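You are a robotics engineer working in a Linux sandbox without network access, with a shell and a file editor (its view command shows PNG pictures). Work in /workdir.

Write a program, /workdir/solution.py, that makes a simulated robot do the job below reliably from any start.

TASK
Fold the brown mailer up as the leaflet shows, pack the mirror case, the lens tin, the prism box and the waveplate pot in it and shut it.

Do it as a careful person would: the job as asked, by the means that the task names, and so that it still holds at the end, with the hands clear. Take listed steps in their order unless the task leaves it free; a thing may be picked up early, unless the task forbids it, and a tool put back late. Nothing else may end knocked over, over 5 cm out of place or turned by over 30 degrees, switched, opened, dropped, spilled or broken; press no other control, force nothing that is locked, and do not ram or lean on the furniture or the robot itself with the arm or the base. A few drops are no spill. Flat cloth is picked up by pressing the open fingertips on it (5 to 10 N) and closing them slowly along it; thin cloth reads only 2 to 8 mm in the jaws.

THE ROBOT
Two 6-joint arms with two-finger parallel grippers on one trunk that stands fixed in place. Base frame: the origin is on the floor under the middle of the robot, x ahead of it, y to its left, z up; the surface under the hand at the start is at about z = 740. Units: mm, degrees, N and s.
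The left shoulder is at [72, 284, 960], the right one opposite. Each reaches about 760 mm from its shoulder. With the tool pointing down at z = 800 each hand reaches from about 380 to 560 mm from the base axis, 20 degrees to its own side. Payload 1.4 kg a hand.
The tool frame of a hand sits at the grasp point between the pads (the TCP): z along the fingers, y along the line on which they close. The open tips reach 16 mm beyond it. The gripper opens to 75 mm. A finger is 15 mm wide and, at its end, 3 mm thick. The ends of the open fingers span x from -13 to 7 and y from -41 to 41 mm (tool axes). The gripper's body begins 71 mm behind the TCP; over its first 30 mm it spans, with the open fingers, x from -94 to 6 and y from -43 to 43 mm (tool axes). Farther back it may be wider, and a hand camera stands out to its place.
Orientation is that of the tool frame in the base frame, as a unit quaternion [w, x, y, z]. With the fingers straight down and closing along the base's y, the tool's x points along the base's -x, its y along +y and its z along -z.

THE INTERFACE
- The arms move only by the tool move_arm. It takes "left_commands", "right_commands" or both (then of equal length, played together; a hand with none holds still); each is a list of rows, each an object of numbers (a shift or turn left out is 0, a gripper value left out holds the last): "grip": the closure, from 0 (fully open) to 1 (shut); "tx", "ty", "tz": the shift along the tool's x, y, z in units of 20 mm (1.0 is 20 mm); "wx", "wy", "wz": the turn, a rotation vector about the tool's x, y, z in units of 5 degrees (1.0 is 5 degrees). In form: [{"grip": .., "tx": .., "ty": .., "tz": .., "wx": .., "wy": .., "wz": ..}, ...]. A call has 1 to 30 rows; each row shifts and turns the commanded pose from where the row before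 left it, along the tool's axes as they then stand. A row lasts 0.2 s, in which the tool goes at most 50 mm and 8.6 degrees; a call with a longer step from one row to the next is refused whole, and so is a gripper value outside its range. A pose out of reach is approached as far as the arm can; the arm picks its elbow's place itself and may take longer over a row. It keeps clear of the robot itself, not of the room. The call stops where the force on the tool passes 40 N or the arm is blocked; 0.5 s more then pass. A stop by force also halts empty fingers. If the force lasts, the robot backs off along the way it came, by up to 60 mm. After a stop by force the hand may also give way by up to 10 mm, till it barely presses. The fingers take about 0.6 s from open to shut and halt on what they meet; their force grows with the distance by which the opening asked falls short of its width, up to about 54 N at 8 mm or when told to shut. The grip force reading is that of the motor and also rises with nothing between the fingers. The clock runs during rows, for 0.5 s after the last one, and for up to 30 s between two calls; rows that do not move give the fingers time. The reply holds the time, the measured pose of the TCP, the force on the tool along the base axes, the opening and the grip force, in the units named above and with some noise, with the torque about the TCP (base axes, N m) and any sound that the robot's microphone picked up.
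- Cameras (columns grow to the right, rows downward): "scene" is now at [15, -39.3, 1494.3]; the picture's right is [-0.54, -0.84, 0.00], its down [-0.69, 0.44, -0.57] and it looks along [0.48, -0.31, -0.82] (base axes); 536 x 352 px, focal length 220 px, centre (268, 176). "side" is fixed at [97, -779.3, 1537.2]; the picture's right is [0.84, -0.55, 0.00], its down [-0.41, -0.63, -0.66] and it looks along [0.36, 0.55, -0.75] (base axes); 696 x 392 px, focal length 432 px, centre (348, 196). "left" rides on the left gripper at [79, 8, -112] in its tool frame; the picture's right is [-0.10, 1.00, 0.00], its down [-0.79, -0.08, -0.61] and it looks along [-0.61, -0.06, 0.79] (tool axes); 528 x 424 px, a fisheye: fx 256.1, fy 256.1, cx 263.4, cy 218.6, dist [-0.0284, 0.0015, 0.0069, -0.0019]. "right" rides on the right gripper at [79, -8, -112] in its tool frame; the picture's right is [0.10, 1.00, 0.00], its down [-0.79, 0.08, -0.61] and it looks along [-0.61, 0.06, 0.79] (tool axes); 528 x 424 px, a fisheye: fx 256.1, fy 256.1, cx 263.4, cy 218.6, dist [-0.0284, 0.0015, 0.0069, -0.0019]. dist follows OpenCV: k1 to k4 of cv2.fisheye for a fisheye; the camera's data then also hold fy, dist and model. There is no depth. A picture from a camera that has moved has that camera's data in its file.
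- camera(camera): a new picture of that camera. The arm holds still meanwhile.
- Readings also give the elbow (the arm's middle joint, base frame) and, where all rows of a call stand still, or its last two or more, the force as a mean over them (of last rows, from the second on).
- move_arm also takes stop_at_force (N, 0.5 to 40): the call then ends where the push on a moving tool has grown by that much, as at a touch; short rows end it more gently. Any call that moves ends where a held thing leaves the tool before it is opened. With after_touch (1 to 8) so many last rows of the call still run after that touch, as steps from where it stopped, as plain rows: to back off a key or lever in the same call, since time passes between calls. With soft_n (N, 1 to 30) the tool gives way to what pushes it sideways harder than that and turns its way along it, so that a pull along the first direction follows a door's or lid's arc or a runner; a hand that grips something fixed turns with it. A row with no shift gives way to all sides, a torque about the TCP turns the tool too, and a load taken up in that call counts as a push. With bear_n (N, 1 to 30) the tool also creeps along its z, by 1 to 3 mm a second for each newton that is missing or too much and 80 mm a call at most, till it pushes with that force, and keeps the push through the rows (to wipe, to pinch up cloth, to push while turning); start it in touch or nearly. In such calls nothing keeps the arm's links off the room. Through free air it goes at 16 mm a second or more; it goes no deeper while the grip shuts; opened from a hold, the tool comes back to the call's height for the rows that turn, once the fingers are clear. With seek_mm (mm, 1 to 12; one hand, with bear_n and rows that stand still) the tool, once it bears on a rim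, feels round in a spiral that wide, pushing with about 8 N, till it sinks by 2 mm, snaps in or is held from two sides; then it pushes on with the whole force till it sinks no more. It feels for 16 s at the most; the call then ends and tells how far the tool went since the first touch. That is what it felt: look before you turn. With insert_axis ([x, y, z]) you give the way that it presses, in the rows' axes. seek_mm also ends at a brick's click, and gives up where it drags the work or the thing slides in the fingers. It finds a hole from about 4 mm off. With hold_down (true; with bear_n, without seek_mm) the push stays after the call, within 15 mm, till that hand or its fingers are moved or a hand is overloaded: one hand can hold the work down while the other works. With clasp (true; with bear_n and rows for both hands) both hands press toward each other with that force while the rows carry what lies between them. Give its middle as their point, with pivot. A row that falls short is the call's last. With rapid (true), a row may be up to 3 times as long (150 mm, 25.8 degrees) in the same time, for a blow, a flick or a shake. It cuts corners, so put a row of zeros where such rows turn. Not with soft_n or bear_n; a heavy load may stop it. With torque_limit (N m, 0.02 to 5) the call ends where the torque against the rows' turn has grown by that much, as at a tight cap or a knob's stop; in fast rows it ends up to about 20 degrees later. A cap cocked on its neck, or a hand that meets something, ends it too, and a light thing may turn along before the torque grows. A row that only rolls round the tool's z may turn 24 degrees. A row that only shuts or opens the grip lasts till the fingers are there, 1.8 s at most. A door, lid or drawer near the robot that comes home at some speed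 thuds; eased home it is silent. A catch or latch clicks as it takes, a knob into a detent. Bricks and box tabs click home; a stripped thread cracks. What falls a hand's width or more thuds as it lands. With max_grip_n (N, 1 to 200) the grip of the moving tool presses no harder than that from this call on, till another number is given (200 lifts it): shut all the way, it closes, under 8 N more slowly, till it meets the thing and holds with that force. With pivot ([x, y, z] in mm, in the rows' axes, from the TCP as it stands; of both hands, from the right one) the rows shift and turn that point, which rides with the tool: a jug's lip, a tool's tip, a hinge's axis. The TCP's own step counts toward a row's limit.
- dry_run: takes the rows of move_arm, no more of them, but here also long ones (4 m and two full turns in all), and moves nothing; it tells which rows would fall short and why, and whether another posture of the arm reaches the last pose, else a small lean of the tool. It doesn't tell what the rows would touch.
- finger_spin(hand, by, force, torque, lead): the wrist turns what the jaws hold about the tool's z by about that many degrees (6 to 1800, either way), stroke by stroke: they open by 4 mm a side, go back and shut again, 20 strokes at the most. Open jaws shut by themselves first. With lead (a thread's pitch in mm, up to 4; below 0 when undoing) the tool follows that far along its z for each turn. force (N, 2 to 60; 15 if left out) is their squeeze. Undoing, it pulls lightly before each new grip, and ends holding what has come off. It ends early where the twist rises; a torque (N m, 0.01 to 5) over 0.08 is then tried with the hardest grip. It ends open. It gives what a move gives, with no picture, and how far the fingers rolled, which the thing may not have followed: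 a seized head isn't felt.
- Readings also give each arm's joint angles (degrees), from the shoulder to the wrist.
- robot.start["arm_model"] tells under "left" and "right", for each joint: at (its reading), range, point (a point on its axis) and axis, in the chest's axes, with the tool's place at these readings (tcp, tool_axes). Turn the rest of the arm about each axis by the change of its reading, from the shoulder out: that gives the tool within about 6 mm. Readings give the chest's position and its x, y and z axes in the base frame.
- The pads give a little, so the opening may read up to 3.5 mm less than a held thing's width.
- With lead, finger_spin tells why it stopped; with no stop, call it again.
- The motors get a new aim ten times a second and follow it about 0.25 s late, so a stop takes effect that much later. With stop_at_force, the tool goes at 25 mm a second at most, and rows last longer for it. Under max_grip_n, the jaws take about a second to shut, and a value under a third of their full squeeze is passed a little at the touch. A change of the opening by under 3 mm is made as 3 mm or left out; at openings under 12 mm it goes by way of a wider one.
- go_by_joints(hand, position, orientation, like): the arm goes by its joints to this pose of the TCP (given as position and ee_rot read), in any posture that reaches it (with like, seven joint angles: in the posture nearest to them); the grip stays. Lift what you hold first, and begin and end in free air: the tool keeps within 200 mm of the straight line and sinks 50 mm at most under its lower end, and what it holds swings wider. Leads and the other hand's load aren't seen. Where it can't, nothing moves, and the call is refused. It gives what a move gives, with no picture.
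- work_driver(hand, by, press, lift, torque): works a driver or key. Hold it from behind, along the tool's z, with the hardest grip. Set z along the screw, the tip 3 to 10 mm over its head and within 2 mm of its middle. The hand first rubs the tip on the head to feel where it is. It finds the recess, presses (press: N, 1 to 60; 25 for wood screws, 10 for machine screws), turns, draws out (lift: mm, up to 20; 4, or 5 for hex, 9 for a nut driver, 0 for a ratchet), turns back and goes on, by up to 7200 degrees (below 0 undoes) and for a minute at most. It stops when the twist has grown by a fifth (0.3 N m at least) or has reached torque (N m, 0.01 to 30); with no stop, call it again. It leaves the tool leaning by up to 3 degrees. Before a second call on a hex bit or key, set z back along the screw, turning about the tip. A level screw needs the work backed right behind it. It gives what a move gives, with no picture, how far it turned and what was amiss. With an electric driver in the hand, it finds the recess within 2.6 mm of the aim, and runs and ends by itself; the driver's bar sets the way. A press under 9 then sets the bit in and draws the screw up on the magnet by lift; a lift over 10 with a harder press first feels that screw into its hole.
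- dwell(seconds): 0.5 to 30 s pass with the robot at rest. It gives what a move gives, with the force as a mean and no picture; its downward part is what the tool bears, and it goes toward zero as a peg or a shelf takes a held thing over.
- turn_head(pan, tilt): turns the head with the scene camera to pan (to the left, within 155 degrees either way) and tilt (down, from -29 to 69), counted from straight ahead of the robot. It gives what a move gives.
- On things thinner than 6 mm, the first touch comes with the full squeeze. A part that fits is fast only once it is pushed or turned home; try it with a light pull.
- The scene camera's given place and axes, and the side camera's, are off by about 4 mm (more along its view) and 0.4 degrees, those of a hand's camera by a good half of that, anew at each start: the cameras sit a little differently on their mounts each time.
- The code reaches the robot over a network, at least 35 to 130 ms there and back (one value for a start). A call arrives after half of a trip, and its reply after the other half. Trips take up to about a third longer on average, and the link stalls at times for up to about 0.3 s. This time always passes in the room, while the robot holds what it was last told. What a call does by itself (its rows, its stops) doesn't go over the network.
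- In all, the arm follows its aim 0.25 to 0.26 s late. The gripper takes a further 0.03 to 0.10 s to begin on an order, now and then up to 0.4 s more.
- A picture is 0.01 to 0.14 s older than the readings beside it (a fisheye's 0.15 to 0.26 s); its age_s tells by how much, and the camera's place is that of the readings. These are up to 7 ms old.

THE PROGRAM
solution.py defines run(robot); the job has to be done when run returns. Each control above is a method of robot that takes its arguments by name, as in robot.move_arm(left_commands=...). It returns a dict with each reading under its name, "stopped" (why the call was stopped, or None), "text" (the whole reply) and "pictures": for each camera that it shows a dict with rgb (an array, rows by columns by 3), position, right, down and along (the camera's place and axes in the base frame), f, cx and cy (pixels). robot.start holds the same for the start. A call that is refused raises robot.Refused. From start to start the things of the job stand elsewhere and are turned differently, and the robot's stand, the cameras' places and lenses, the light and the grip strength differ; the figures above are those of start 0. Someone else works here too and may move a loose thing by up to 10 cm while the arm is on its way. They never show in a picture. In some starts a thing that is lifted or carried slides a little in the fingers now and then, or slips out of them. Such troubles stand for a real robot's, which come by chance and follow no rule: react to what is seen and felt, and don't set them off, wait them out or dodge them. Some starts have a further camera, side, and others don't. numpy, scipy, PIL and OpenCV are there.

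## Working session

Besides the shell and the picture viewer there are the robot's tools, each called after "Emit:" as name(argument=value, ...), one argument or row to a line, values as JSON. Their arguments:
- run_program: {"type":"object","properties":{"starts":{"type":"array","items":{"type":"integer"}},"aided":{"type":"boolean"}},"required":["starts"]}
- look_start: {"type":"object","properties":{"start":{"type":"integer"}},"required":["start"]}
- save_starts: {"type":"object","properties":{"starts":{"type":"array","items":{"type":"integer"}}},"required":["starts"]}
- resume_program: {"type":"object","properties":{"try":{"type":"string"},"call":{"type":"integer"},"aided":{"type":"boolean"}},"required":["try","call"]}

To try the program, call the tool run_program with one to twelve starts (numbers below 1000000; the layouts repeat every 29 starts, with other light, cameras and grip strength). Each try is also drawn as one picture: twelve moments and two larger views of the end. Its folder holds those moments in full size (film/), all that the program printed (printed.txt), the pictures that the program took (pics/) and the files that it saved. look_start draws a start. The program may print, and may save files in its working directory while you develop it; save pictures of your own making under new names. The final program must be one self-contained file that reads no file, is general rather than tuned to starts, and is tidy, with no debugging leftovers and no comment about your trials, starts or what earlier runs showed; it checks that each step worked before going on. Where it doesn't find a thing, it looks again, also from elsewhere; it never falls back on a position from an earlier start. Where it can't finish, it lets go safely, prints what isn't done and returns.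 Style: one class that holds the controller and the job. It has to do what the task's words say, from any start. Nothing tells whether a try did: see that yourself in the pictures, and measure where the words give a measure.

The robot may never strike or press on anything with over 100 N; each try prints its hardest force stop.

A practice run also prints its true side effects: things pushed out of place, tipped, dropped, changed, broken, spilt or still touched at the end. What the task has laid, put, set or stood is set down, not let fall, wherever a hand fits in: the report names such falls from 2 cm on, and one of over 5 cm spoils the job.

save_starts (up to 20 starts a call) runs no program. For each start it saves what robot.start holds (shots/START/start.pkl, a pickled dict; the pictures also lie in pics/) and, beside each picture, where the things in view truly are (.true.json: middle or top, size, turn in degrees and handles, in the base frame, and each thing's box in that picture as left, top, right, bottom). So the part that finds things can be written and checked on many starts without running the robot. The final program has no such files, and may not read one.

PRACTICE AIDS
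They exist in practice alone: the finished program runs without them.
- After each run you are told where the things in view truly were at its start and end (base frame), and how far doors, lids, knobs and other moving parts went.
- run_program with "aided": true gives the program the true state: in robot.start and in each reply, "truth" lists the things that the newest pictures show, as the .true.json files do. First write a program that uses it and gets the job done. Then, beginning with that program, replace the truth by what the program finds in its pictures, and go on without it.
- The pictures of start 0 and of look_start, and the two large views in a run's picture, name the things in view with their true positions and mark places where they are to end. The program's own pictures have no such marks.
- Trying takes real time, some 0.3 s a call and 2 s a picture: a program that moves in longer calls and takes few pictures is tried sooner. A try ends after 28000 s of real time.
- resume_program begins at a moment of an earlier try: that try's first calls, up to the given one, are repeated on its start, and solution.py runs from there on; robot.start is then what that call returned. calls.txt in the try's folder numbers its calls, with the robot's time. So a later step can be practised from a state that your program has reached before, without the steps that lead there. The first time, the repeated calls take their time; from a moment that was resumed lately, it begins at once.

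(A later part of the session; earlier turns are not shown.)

```bash
cd /workdir && wc -l src/*.py && cat src/a_head.py src/b_arm.py
```

```text
   314 src/a_head.py
   412 src/b_arm.py
   405 src/c_fold.py
   147 src/d_see.py
   301 src/e_things.py
   234 src/f_job.py
  1813 total
"""Folds a roll-end mailer from its flat blank, packs four things in it and shuts it.

Units are mm, degrees and N. The mailer frame has its origin on the table under the middle
of the mailer's floor, +Y toward the lid, +X to the right of that and +Z up.
"""
import re
from contextlib import suppress
from itertools import product
from types import SimpleNamespace

import cv2
import numpy as np
from scipy.ndimage import gaussian_filter1d
from scipy.optimize import least_squares
from scipy.spatial.transform import Rotation

HANDS = ('left', 'right')
SIDE = {'left': -1, 'right': 1}
OTHER = {'left': 'right', 'right': 'left'}
TRIES = 4                 # how often a step is tried
TABLE = 740.0
CARD = 3.0
TIP = 16.0
WORLD = np.eye(4)
# Boxes round the robot's trunk and the feet of its arms, and the trunk's top edge.
TRUNK = np.array([[(-200, -425, 0), (157, 425, 855)], [(0, 240, 0), (120, 360, 965)], [(0, -360, 0), (120, -240, 965)]])
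TRUNK_EDGE = np.array([165, 0, 895])
MAP_LOW, MAP_SIZE, MAP_STEP = np.array([100., -800.]), (800, 1600), 4.     # the map of the table

JOINTS = [0, 1, 3, 4, 5, 6]                                  # the readings that are real joints
PLAY = np.array([.18, .6, .35, .38, .3, .33])                # how far friction leaves each joint behind
STIFFNESS = np.array([72., 72., 72., 9., 9., 9.]) * 1000     # N mm per radian
FLEX = .11                                                   # what the links add to the motors' give
# Errors of an arm's readings: joint zeros, tilt of its foot, sag of two joints, seat of its camera, shift of its foot.
ERROR_MEAN = np.r_[0, -.2, .5, 0, 0, 0, 0, -.3, .1, .62, np.zeros(9)]
ERROR_SPREAD = np.r_[.6, .7, .6, 4.5, 3, 3.5, .5, .5, .08, .1, 2.5, 2.5, 3., .3, .3, .3, 30, 30, 30]
AHEAD = np.array([0., 5, 98, 77, 90, 0])                     # the posture in which the tool's place reads true

# The mailer's panels: the panel each hangs on, a point of the crease, the crease's axis and the corners.
PANELS = {
    'floor': (None, None, None, [(-108.2, -66.4), (108.2, -66.4), (108.2, 66.4), (-108.2, 66.4)]),
    'front wall': ('floor', (0, -66.4), (-1, 0), [(-104.8, -129), (104.8, -129), (104.8, -66.4), (-104.8, -66.4)]),
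    'back wall': ('floor', (0, 66.4), (1, 0), [(-104.8, 66.4), (104.8, 66.4), (104.8, 129), (-104.8, 129)]),
    'lid': ('back wall', (0, 129), (1, 0), [(-96.6, 129), (96.6, 129), (96.6, 258.6), (-96.6, 258.6)]),
    'tuck flap': ('lid', (0, 258.6), (1, 0), [(-92.3, 258.6), (92.3, 258.6), (91.8, 302), (87, 311), (77, 315.6),
                                              (-77, 315.6), (-87, 311), (-91.8, 302)]),
}
SIDE_PANELS = {
    'front ear': ('front wall', [(104.8, -69.5), (104.8, -127.2), (142, -124.8), (167, -111.3), (167, -69.5)]),
    'back ear': ('back wall', [(104.8, 69.5), (104.8, 127.2), (142, 124.8), (167, 111.3), (167, 69.5)]),
    'outer wall': ('floor', [(108.2, -68), (108.2, 68), (171.2, 68), (171.2, -68)]),
    'wall top': ('outer wall', [(171.2, -63.6), (171.2, 63.6), (178, 63.6), (178, -63.6)]),
    'inner wall': ('wall top', [(178, -63.4), (178, 63.4), (238.8, 60.7), (238.8, -60.7)]),
    'wing': ('lid', [(96.6, 131), (96.6, 252.5), (150.7, 233.5), (150.7, 186.7), (134.8, 158.5), (117, 139.3)]),
}
PANELS.update({f'{hand} {name}': (parent if parent in PANELS else f'{hand} {parent}', (side * corners[0][0], 0),
                                  (0, -side), np.multiply(corners, (side, 1)))
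               for hand, side in SIDE.items() for name, (parent, corners) in SIDE_PANELS.items()})
MIDDLE = (0, 60, 0)       # the middle of the flat blank
# The lies [x, y, yaw] at which the mailer is worked on: sideways, by the hand at its front, and with the lid at the back.
SIDEWAYS = {'right': np.array([395., -40., -12.]), 'left': np.array([395., 40., 192.])}
UPRIGHT = np.array([380., 0., -90.])
# Views of the flat blank for the left hand: x, y, z, heading, lean ahead and lean outward.
FIRST_VIEWS = [(310, 150, 884, 0, 10, 0), (330, 100, 834, -75, 0, 0), (310, 120, 810, -20, -15, 0), (400, 120, 840, -30, 0, 25)]
SECOND_VIEWS = [(330, 60, 830, -75, 0, 0), (370, 170, 820, -15, -5, 40), (400, 20, 860, -90, 0, 25), (300, 40, 830, 0, -15, 0)]

# The things: length, width, whether round, colour against the table's, and the size of the white label.
THINGS = {
    'prism box': (58, 40, False, (1.05, .3, .25), (48, 31)),
    'waveplate pot': (42, 42, True, (1.45, 1.45, 1.45), (28, 28)),
    'mirror case': (52, 52, False, (.3, .55, 1.1), (41, 41)),
    'lens tin': (48, 48, True, (1.05, 1.05, 1.15), (33, 33)),
}
HEIGHT = 18.
BROWN = (1.2, .85, .55)   # the card's colour against the table's
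SHADE = 9.                # what changes more slowly than over this length is taken for shade
PITCHES = (15, 25, 0, 35, 45, -15, -28, -36)    # how a hand may lean to shift a thing, the best first
# Where each thing is lowered into the mailer (X, Y), to which Y it is then eased, and the hand's pitch.
SLOTS = {
    'prism box': (-26, 24, 35, 35),
    'waveplate pot': (26, 28, 36, 35),
    'mirror case': (33, -27, -23, 19),
    'lens tin': (-34, -31, -26, 19),
}

# Views of the table for the left hand, when a thing is missing: x, y, z and heading.
SEARCH_VIEWS = [(310, 130, 900, 60), (310, 400, 900, -80), (420, 420, 900, 20), (450, 200, 900, 0)]

# Cut edges of the right half of the flat blank, anticlockwise.
OUTLINE = [
    [(11, -129), (104, -129)],
    [(106, -127.2), (142, -124.8), (167, -111.3), (167, -73)],
    [(180, -63.4), (238.8, -60.7), (238.8, -48)],
    [(238.8, -22), (238.8, 22)],
    [(238.8, 48), (238.8, 60.7), (180, 63.4)],
    [(167, 73), (167, 111.3), (142, 124.8), (115, 126.7)],
    [(117, 139.3), (134.8, 158.5), (150.7, 186.7), (150.7, 233.5), (98, 252)],
    [(92.3, 262), (91.8, 300)],
    [(77, 315.6), (0, 315.6)],
]


def pose(place=(0, 0, 0), axes=np.eye(3)):
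    matrix = np.eye(4)
    matrix[:3, :3], matrix[:3, 3] = axes, place
    return matrix


def turn(x=0., y=0., z=0.):
    """The rotation matrix of a rotation vector in degrees."""
    return cv2.Rodrigues(np.radians(np.array([x, y, z], float)))[0]


def turn_of(axes):
    """The rotation vector, in degrees, of a rotation matrix."""
    return np.degrees(Rotation.from_matrix(axes[:3, :3]).as_rotvec())


def shift(values):
    """The pose of three shifts and a rotation vector."""
    return pose(values[:3], turn(*values[3:]))


def flat(x, y, yaw):
    """The frame of something that lies on the table."""
    return pose((x, y, TABLE), turn(z=yaw))


def yaw_of(frame):
    return np.degrees(np.arctan2(frame[1, 0], frame[0, 0]))


def wrap(angle, period=360):
    return (angle + period / 2) % period - period / 2


def inverse(frame):
    return pose(-frame[:3, :3].T @ frame[:3, 3], frame[:3, :3].T)


def apply(frame, points):
    return np.asarray(points, float) @ frame[:3, :3].T + frame[:3, 3]


def unit(vector):
    vector = np.asarray(vector, float)
    return vector / (np.linalg.norm(vector, axis=-1, keepdims=True) + 1e-12)


def polar(angle):
    return np.array([np.cos(np.radians(angle)), np.sin(np.radians(angle))])


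def lean(heading, x=0., y=0.):
    """Tool axes: fingers down, the gripper's body toward the heading, then leant toward x and y."""
    return turn(-y, x) @ turn(z=heading) @ np.diag([-1., 1., -1.])


def aim(point, axes, force=(0, 0, 0), width=None, finger=0.):
    """A waypoint: a fingertip at a point, pushing with a force. finger is the tip's y on the tool."""
    place = np.asarray(point, float) - axes @ (0, finger, TIP)
    return SimpleNamespace(pose=pose(place, axes), force=np.asarray(force, float), width=width)


def blend(first, second, share):
    """The waypoint part of the way from one waypoint to another."""
    a, b = first.pose, second.pose
    axes = a[:3, :3] @ turn(*share * turn_of(inverse(a) @ b))
    tips = apply(a, (0, 0, TIP)) * (1 - share) + apply(b, (0, 0, TIP)) * share
    return aim(tips, axes, first.force * (1 - share) + second.force * share,
               first.width * (1 - share) + second.width * share)


def swept(hinge, axis, angle, radius, behind=0.):
    """A point on a panel that has turned up about a hinge, or behind it, and the panel's normal there.

    axis is the level direction in which the panel points at an angle of zero.
    """
    (cos, sin), axis, up = polar(angle), np.asarray(axis, float), np.array([0, 0, 1.])
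    along, normal = cos * axis + sin * up, cos * up - sin * axis
    return hinge + radius * along - behind * normal, normal, along


def camera_pose(picture):
    axes = np.array([picture['right'], picture['down'], picture['along']]).T
    return pose(picture['position'], Rotation.from_matrix(axes).as_matrix())


def project(picture, camera, points):
    """The pixels of points, which are given in the same frame as the camera's pose."""
    seen = (points - camera[:3, 3]) @ camera[:3, :3]
    if picture.get('model') == 'fisheye':
        radius = np.hypot(seen[..., 0], seen[..., 1]) + 1e-9
        angle = np.arctan2(radius, seen[..., 2])
        bent = angle * np.polyval([*picture['dist'][::-1], 1], angle ** 2)
        scale = np.where(angle < 1.4, bent / radius, 1e3)
    else:
        scale = 1 / np.maximum(seen[..., 2], 1e-3)
    focal = (picture['f'], picture.get('fy', picture['f']))
    return seen[..., :2] * scale[..., None] * focal + (picture['cx'], picture['cy'])


def rays(picture, camera, pixels):
    """The directions in which a camera sees these pixels."""
    focal = (picture['f'], picture.get('fy', picture['f']))
    plane = (np.asarray(pixels, float) - (picture['cx'], picture['cy'])) / focal
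    depth = np.ones(plane.shape[:-1])
    if picture.get('model') == 'fisheye':
        angle = bent = np.linalg.norm(plane, axis=-1) + 1e-9
        for _ in range(5):
            angle = bent / np.polyval([*picture['dist'][::-1], 1], angle ** 2)
        depth = bent / np.tan(angle)
    return unit(np.concatenate([plane, depth[..., None]], -1)) @ camera[:3, :3].T


def on_level(picture, camera, pixels, height):
    """Where the rays of these pixels meet a level plane."""
    directions = rays(picture, camera, pixels)
    return camera[:3, 3] + directions * (height - camera[2, 3]) / np.minimum(directions[..., 2:], -1e-3)


def top_view(picture, camera, low, size, step, level=TABLE):
    """The picture laid onto a level plane, in square pixels from a low corner on: columns along x, rows along y."""
    x, y = np.meshgrid(*[start + step * np.arange(int(length / step)) for start, length in zip(low, size)])
    pixels = project(picture, camera, np.stack([x, y, np.full(x.shape, level)], -1))
    image = cv2.remap(picture['rgb'].astype(np.float32), np.clip(pixels, -9, 9999).astype(np.float32), None, cv2.INTER_CUBIC)
    return np.maximum(image, 0) + 4


def cast(camera, points, level=TABLE):
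    """Where a camera sees these points against a level plane."""
    eye = camera[:3, 3]
    return eye[:2] + (points[..., :2] - eye[:2]) * (eye[2] - level) / (eye[2] - points[..., 2:])


def fill(image, corners, value=1):
    """Paints the convex hull of corners given in pixels."""
    cv2.fillConvexPoly(image, cv2.convexHull(np.round(np.multiply(corners, 16)).astype(np.int32)), value, shift=4)


def blur(image, sigma):
    return cv2.GaussianBlur(image.astype(np.float32), (0, 0), sigma)


def grow(mask, radius):
    return cv2.distanceTransform((~mask).astype(np.uint8), cv2.DIST_L2, 5) <= radius


def footprint(name, place=(0, 0, 0), margin=0.):
    """Points round a thing that lies at a place [x, y, yaw]."""
    length, width, is_round = THINGS[name][:3]
    if is_round:
        points = (length / 2 + margin) * polar(np.arange(0, 360, 15)).T
    else:
        points = np.array([(1, 1), (-1, 1), (-1, -1), (1, -1)]) * (length / 2 + margin, width / 2 + margin)
    return points @ turn(z=place[2])[:2, :2].T + place[:2]


def thing_template(name, yaw, drift, step, ground):
    """How a thing looks in a top view at the level of its top, as logarithms. Its foot lies off by drift."""
    colour, label = THINGS[name][3:]
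    size = int(80 / step) | 1
    image = np.full((size * 4, size * 4, 3), ground, np.float32)
    top = footprint(name, (0, 0, yaw))
    label = np.array([(1, 1), (-1, 1), (-1, -1), (1, -1)]) * label / 2 @ turn(z=yaw)[:2, :2].T
    for corners, paint in ((np.r_[top, top + drift], np.minimum(colour, 1.15) * .62), (top, colour),
                           (label, [1.45] * 3), (label * .7, [1.15] * 3)):
        fill(image, corners * 4 / step + size * 2 - .5, np.array(paint, float).tolist())
    image = np.log(blur(cv2.resize(image, (size, size), interpolation=cv2.INTER_AREA), 1))
    return image - blur(image, SHADE / step)


def creases(**values):
    """Values by the names of the panels."""
    return {name.replace('_', ' '): value for name, value in values.items()}


def panel_frames(angles):
    """Where each panel of the flat blank has got to, in the mailer frame, with the creases at these angles."""
    frames = {}
    for name, (parent, crease, axis, _) in PANELS.items():
        frames[name] = frames.get(parent, WORLD)
        if angles.get(name):
            axes, point = turn(*np.multiply(axis, angles[name])), np.array([*crease, CARD / 2])
            frames[name] = frames[parent] @ pose(point - axes @ point, axes)
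    return frames


def panel_corners(angles):
    """The corners of both faces of each panel."""
    return [apply(frame, [(x, y, z) for x, y in PANELS[name][3] for z in (0, CARD)])
            for name, frame in panel_frames(angles).items()]


def panel_distances(angles, points):
    """How far points are from the nearest panel."""
    distances = []
    for name, frame in panel_frames(angles).items():
        local, outline = apply(inverse(frame), points), np.array(PANELS[name][3])
        distances.append(np.linalg.norm(local - np.clip(local, (*outline.min(0), 0), (*outline.max(0), CARD)), axis=-1))
    return np.min(distances, 0)


def outline_points(step=4):
    """Points on the top of the flat blank's cut edges, and the edges' outward normals."""
    points, normals = [], []
    for line in OUTLINE:
        for a, b in zip(np.array(line[:-1], float), np.array(line[1:], float)):
            length, along = np.linalg.norm(b - a), unit(b - a)
            for distance in np.linspace(3, length - 3, int((length - 6) / step) + 1):
                points.append([*(a + distance * along), CARD])
                normals.append([along[1], -along[0], 0])
    return [np.r_[half, np.multiply(half, (-1, 1, 1))] for half in (points, normals)]


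class MailerPacker:
    """Drives the two arms and does the job. A step that cannot be done raises a RuntimeError."""

    def __init__(self, robot):
        self.robot = robot
        self.now = robot.start
        self.arms = {hand: self.new_arm(hand) for hand in HANDS}
        self.mailer = flat(420, 0, 0)   # the mailer frame in the base frame
< truncated lines 332-495 >
...meError(f'the {hand} hand cannot reach {step.pose[:3, 3].round()}')
                    steps[hand].append((joints, step.force, step.width))
        self.send({hand: [self.command(hand, *step) for step in route[1:] + route[-1:] * still]
                   for hand, route in steps.items()})

    def spheres(self, hand, joints):
        """Spheres [x, y, z, radius] that together hold an arm at these joints."""
        tool, points, directions = self.true_chain(hand, joints)
        half = self.arms[hand].width / 2
        housing = points[4] + 64 * directions[4] * np.sign(directions[4] @ (points[4] - points[5]))
        wrist, palm, camera, bracket, *fingers = apply(tool, [
            (-44, 0, -200), (-44, 0, -95), (84, 0, -116), (0, 0, -120),
            (-30, -half - 10, -60), (-30, half + 10, -60), (0, -half, 8), (0, half, 8)])
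        links = [(points[1], 42, points[2], 42), (points[2], 42, points[3], 42), (points[3], 42, housing, 40),
                 (points[4], 40, points[5], 42), (points[5], 42, palm, 52), (camera, 22, bracket, 12),
                 (fingers[0], 36, fingers[2], 10), (fingers[1], 36, fingers[3], 10)]
        return np.concatenate([np.linspace((*a, first), (*b, second), 7) for a, first, b, second in links])

    def trunk_gap(self, hand, joints):
        """How far a hand's camera and palm keep from the trunk, as the robot itself reckons it."""
        points = apply(self.chain(hand, joints)[0], [(81, 0, -116), (-44, 0, -46)])
        return min((np.linalg.norm(points - np.clip(points, *box), axis=1) - (31, 89)).min() for box in TRUNK)

    def clearance(self, hand, postures, obstacle):
        """How far an arm keeps from the mailer, the things, the trunk and some spheres, in each of these postures."""
        spheres = np.array([self.spheres(hand, joints) for joints in postures])
        points = spheres[..., :3]
        apart = (np.linalg.norm(points[:, :, None] - obstacle[:, :3], axis=-1) - obstacle[:, 3]).min(-1)
        card = panel_distances(self.angles, apply(inverse(self.mailer), points))
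        gaps = (np.min([apart, card, points[..., 2] - TABLE - HEIGHT], 0) - spheres[..., 3]).min(1)
        return np.minimum(gaps, [self.trunk_gap(hand, joints) + 15 for joints in postures])

    def swing(self, goals, frame=None, still=0):
        """Takes hands by their joints to a waypoint each, and lifts the arms on the way as far as they need it."""
        routes, widths = {}, {}
        for hand, goal in goals.items():
            goal, start = self.in_base(goal, frame), self.arms[hand].joints
            end, miss = self.posture(hand, goal.pose)
            if miss > 6:
                raise RuntimeError(f'the {hand} hand cannot reach {goal.pose[:3, 3].round()}')
            other = self.spheres(OTHER[hand], self.arms[OTHER[hand]].joints)
            wanted, tried = min(25, self.clearance(hand, [start, end], other).min() - 3), []
            for lifts in sorted(product(range(0, 37, 12), repeat=2), key=sum):
                corners = [start, *(np.array([start, end]) - np.outer(lifts, np.eye(6)[1])), end]
                route = np.concatenate([np.linspace(a, b, int(np.ceil(np.abs(b - a).max() / 5)) + 1)[1:]
                                        for a, b in zip(corners, corners[1:])] + [[end]])
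                tried.append((self.clearance(hand, route, other).min(), route))
                if tried[-1][0] >= wanted:
                    break
            gap, routes[hand] = max(tried, key=lambda entry: entry[0])
            widths[hand] = self.arms[hand].width if goal.width is None else goal.width
            self.remark(gap < 8, f'swing {hand} gap {gap:.0f} wanted {wanted:.0f} lifts {lifts}')
        rows = max(map(len, routes.values())) + still
        self.send({hand: [self.command(hand, route[min(row, len(route) - 1)], np.zeros(3), widths[hand])
                          for row in range(rows)] for hand, route in routes.items()})

    def command(self, hand, joints, force, width):
        """The pose to ask for, so that the soft arm reaches these joints and pushes with this force."""
        arm = self.arms[hand]
        before = arm.command
        tool, points, directions = self.chain(hand, joints)
        torques = (np.cross(apply(tool, (0, 0, TIP)) - points, force) * directions).sum(1)
        arm.slack = np.clip(arm.slack + (joints - arm.joints) / .05, -1, 1)
        asked = joints + arm.slack * PLAY + np.degrees(torques / STIFFNESS)
        arm.command = self.chain(hand, np.clip(asked, *(arm.limits + (.3, -.3)).T))[0]
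        arm.joints, arm.force, arm.width = joints, force, width
        return before, arm.command, width

    def send(self, commands):
        """Plays commands in as many rows and calls as they take.

        Card that springs out of the jaws stops a call as if something were lost, and the rest is sent again.
        """
        commands = {hand: list(route) for hand, route in commands.items()}
        while commands[next(iter(commands))]:
            rows, owners = {hand: [] for hand in commands}, []
            for index, together in enumerate(zip(*commands.values())):
                changes = [inverse(before) @ after for before, after, _ in together]
                parts = int(max(max(np.linalg.norm(change[:3, 3]) / 48, np.linalg.norm(turn_of(change)) / 8.3)
                                for change in changes)) + 1
                if len(owners) + parts > 30:
                    break
                owners += [index] * parts
                for hand, change, (_, _, width) in zip(commands, changes, together):
                    spin = turn_of(change) / parts
                    for part in range(parts):
                        values = np.r_[turn(*-part * spin) @ change[:3, 3] / parts / 20, spin / 5,
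                                       np.clip(1 - width / 75, 0, 1)]
                        rows[hand].append(dict(zip(('tx', 'ty', 'tz', 'wx', 'wy', 'wz', 'grip'), values.tolist())))
            reply = self.call('move_arm', **{hand + '_commands': part for hand, part in rows.items()})
            lost = re.search(r'row (\d+).*left the tool', reply['stopped'] or '')
            if (reply['stopped'] and (self.carrying or not lost)) or any('out of reach' in key for key in reply):
                for hand in HANDS:
                    self.resync(hand)
                raise RuntimeError(reply['stopped'] or 'a pose is out of reach')
            done = owners[min(int(lost[1]), len(owners)) - 1] if lost else owners[-1] + 1
            for hand, route in commands.items():
                del route[:done]
                if lost:
                    route[0] = (self.read_tool(hand), *route[0][1:])
            if lost and len(commands) == 1:
                idle = OTHER[hand]
                self.send({idle: [(self.read_tool(idle), self.arms[idle].command, self.arms[idle].width)]})

    def guide(self, paths, axes, frame=None, **pace):
        """Goes through waypoints one by one, and makes up along these axes for what the soft arms are off at each."""
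        frame = self.work() if frame is None else frame
        offsets = {hand: np.zeros(3) for hand in paths}
        for points in zip(*paths.values()):
            for _ in range(2):
                self.move({hand: [SimpleNamespace(pose=pose(offsets[hand]) @ point.pose, force=point.force, width=point.width)]
                           for hand, point in zip(paths, points)}, frame, **pace)
                misses = [(apply(point.pose, (0, 0, TIP)) - apply(inverse(frame) @ self.tool(hand), (0, 0, TIP))) * axes
                          for hand, point in zip(paths, points)]
                for hand, miss in zip(paths, misses):
                    offsets[hand] = np.clip(offsets[hand] + .7 * miss, -12, 12)
                if np.abs(misses).max() < 4:
                    break
            self.note('guide %s' % offsets[hand].round(), *paths)

    def reaches(self, hand, waypoint, frame=WORLD):
        """Whether a hand gets to a waypoint with ease, and keeps clear of the robot there."""
        target = frame @ waypoint.pose
        joints, miss = self.posture(hand, target)
        low, high = self.safe_range(hand)
        wrist = apply(target, (-44, 0, -250)) - self.arms[hand].points[0]
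        return (miss < .5 and (joints > low + 3).all() and (joints < high - 3).all()
                and np.hypot(*wrist[:2]) > 190 and self.trunk_gap(hand, joints) > 4)

    def skirt(self, hand, waypoint):
        """Moves a waypoint of the base frame ahead as far as it takes to keep the hand off the trunk."""
        while self.trunk_gap(hand, self.posture(hand, waypoint.pose)[0]) < 8 and waypoint.pose[0, 3] < 380:
            waypoint.pose[0, 3] += 4
        return waypoint

    def facing(self, hand, point):
        """The direction and the distance of a point from an arm's foot."""
        away = (np.asarray(point)[..., :2] - self.arms[hand].points[0][:2]).T
        return np.degrees(np.arctan2(away[1], away[0])).T, np.hypot(*away).T

    def home(self, *hands):
        """Takes hands that are in free air out to their sides, clear of the scene camera's view."""
        self.swing({hand: aim((240, -SIDE[hand] * 470, 970), lean(-SIDE[hand] * 30), width=75)
                    for hand in hands or HANDS}, WORLD)
        self.anchor(*hands or HANDS)

    def anchor(self, *hands):
        """Gives hands in free air their command anew as a pose, since it drifts over many relative steps."""
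        for hand in hands:
            arm = self.arms[hand]
            x, y, z, w = Rotation.from_matrix(arm.command[:3, :3]).as_quat().tolist()
            with suppress(RuntimeError):
                self.call('go_by_joints', hand=hand, position=arm.command[:3, 3].tolist(), orientation=[w, x, y, z],
                          like=self.now[hand + '_joint angles'])

    # ------------------------------------------------------------------ the flat blank

    def look(self, hand):
        """A picture from a hand's camera, with the camera's true pose in the base frame."""
        picture = self.call('camera', camera=hand)['pictures'][hand]
        picture['mount'] = inverse(self.read_tool(hand)) @ camera_pose(picture)
        picture['joints'] = self.read_joints(hand)
        return picture, self.tool(hand) @ picture['mount'] @ shift(self.arms[hand].errors[10:16])

    @staticmethod
    def card_edges(picture, camera, points, normals, reach):
        """Searches across the expected cut edges for the step from brown card to the table."""
        image = cv2.GaussianBlur(picture['rgb'].astype(np.float32), (0, 0), .6)
        pixels = project(picture, camera, points)
        along = unit(project(picture, camera, points + np.cross((0, 0, .5), normals)) - pixels)
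        across = along[:, ::-1] * (1, -1)
        across *= np.sign((across * (project(picture, camera, points + normals / 2) - pixels)).sum(1))[:, None]
        offsets = np.arange(-reach - 6, reach + 6.1, .5)
        line = pixels[:, None] + across[:, None] * offsets[:, None]
        profile = np.mean([cv2.remap(image, (line + side * along[:, None]).astype(np.float32), None,
                                     cv2.INTER_LINEAR) for side in (-1, 0, 1)], 0)
        smooth = gaussian_filter1d(profile, 1.5, axis=1) + 5
        inside, outside = smooth[:, 4:-20], smooth[:, 20:-4]
        warmth = outside[..., 0] / outside[..., 2]
        likely = ((inside[..., 0] / inside[..., 2] > 1.22 * warmth) & (inside[..., 0] > 45)
                  & (outside.mean(-1) > .55 * inside.mean(-1)))
        fall = -gaussian_filter1d(profile, 1.5, axis=1, order=1)[:, 12:-12]
        fall = (fall[..., 0] - .7 * np.median(warmth[likely] if likely.any() else 1) * fall[..., 2]) / inside[..., 0]
        each = np.arange(len(points))
        best = np.clip(np.where(likely, fall, 0).argmax(1), 1, fall.shape[1] - 2)
        before, peak, after = (fall[each, best + i] for i in (-1, 0, 1))
        found = likely[each, best] & (peak > .02) & (peak > before) & (peak > after)
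        distance = offsets[12:-12][best] + .25 * (before - after) / np.minimum(before - 2 * peak + after, -1e-9)
        return found, (pixels + across * distance[:, None])[found], across[found]

    def fit_blank(self, picture, camera, reaches=(25, 18, 10, 6, 4, 3, 3)):
        """Refines a camera's pose in the mailer frame on the flat blank's outline; counts the points that fit."""
        points, normals = outline_points()
        for reach in reaches:
            found, edges, across = self.card_edges(picture, camera, points, normals, reach)
            for _ in range(5):
                misses = [((project(picture, camera @ shift(change), points[found]) - edges) * across).sum(1)
                          for change in np.r_[np.zeros((1, 6)), .01 * np.eye(6)]]
                slopes = (np.array(misses[1:]) - misses[0]) / .01
                weighted = slopes / (1 + (misses[0] / max(.5, reach / 6)) ** 2)
                damping = np.diag([.01] * 3 + [.1] * 3)
                camera = camera @ shift(-np.linalg.solve(weighted @ slopes.T + damping, weighted @ misses[0]))
        return camera, int((np.abs(misses[0]) < .5).sum())

    def fit_arms(self):
        """Finds the arms' errors and the blank's places that explain all views of the blank."""
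        def unpack(values):
            errors, lies = np.split(values, [2 * len(ERROR_MEAN)])
            return dict(zip(HANDS, errors.reshape(2, -1))), lies.reshape(-1, 3)

        def misses(values):
            errors, lies = unpack(values)
            result = [((lies - self.lies) / (8, 8, .7)).ravel()]
            for hand in HANDS:
                off = self.true_chain(hand, AHEAD, errors[hand])[0] - self.chain(hand, AHEAD)[0]
                result += [(errors[hand] - ERROR_MEAN) / ERROR_SPREAD, off[:3, 3] / 2.5]
            for hand, lie, picture, camera in self.views:
                seen = flat(*lies[lie]) @ camera @ inverse(picture['mount'] @ shift(errors[hand][10:16]))
                change = inverse(seen) @ self.true_chain(hand, picture['joints'], errors[hand])[0]
                result.append(np.r_[change[:3, 3] / .6, turn_of(change) / .12])
            return np.concatenate(result)

        start = np.r_[self.arms['left'].errors, self.arms['right'].errors, np.ravel(self.lies)]
        fit = least_squares(misses, start, loss='soft_l1', f_scale=2.5, max_nfev=25, ftol=1e-4)
        errors, lies = unpack(fit.x)
        for hand in HANDS:
            self.arms[hand].errors = errors[hand]
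        self.placed = flat(*lies[-1])
        return fit

    def view_blank(self, hand):
        """Takes a view of the flat blank with a hand's camera and learns from it."""
        picture, camera = self.look(hand)
        camera, count = self.fit_blank(picture, inverse(self.mailer) @ camera)
        if count < 90:
            return False
        self.views.append((hand, len(self.lies) - 1, picture, camera))
        self.fit_arms()
        self.mailer = self.placed
        return True
```

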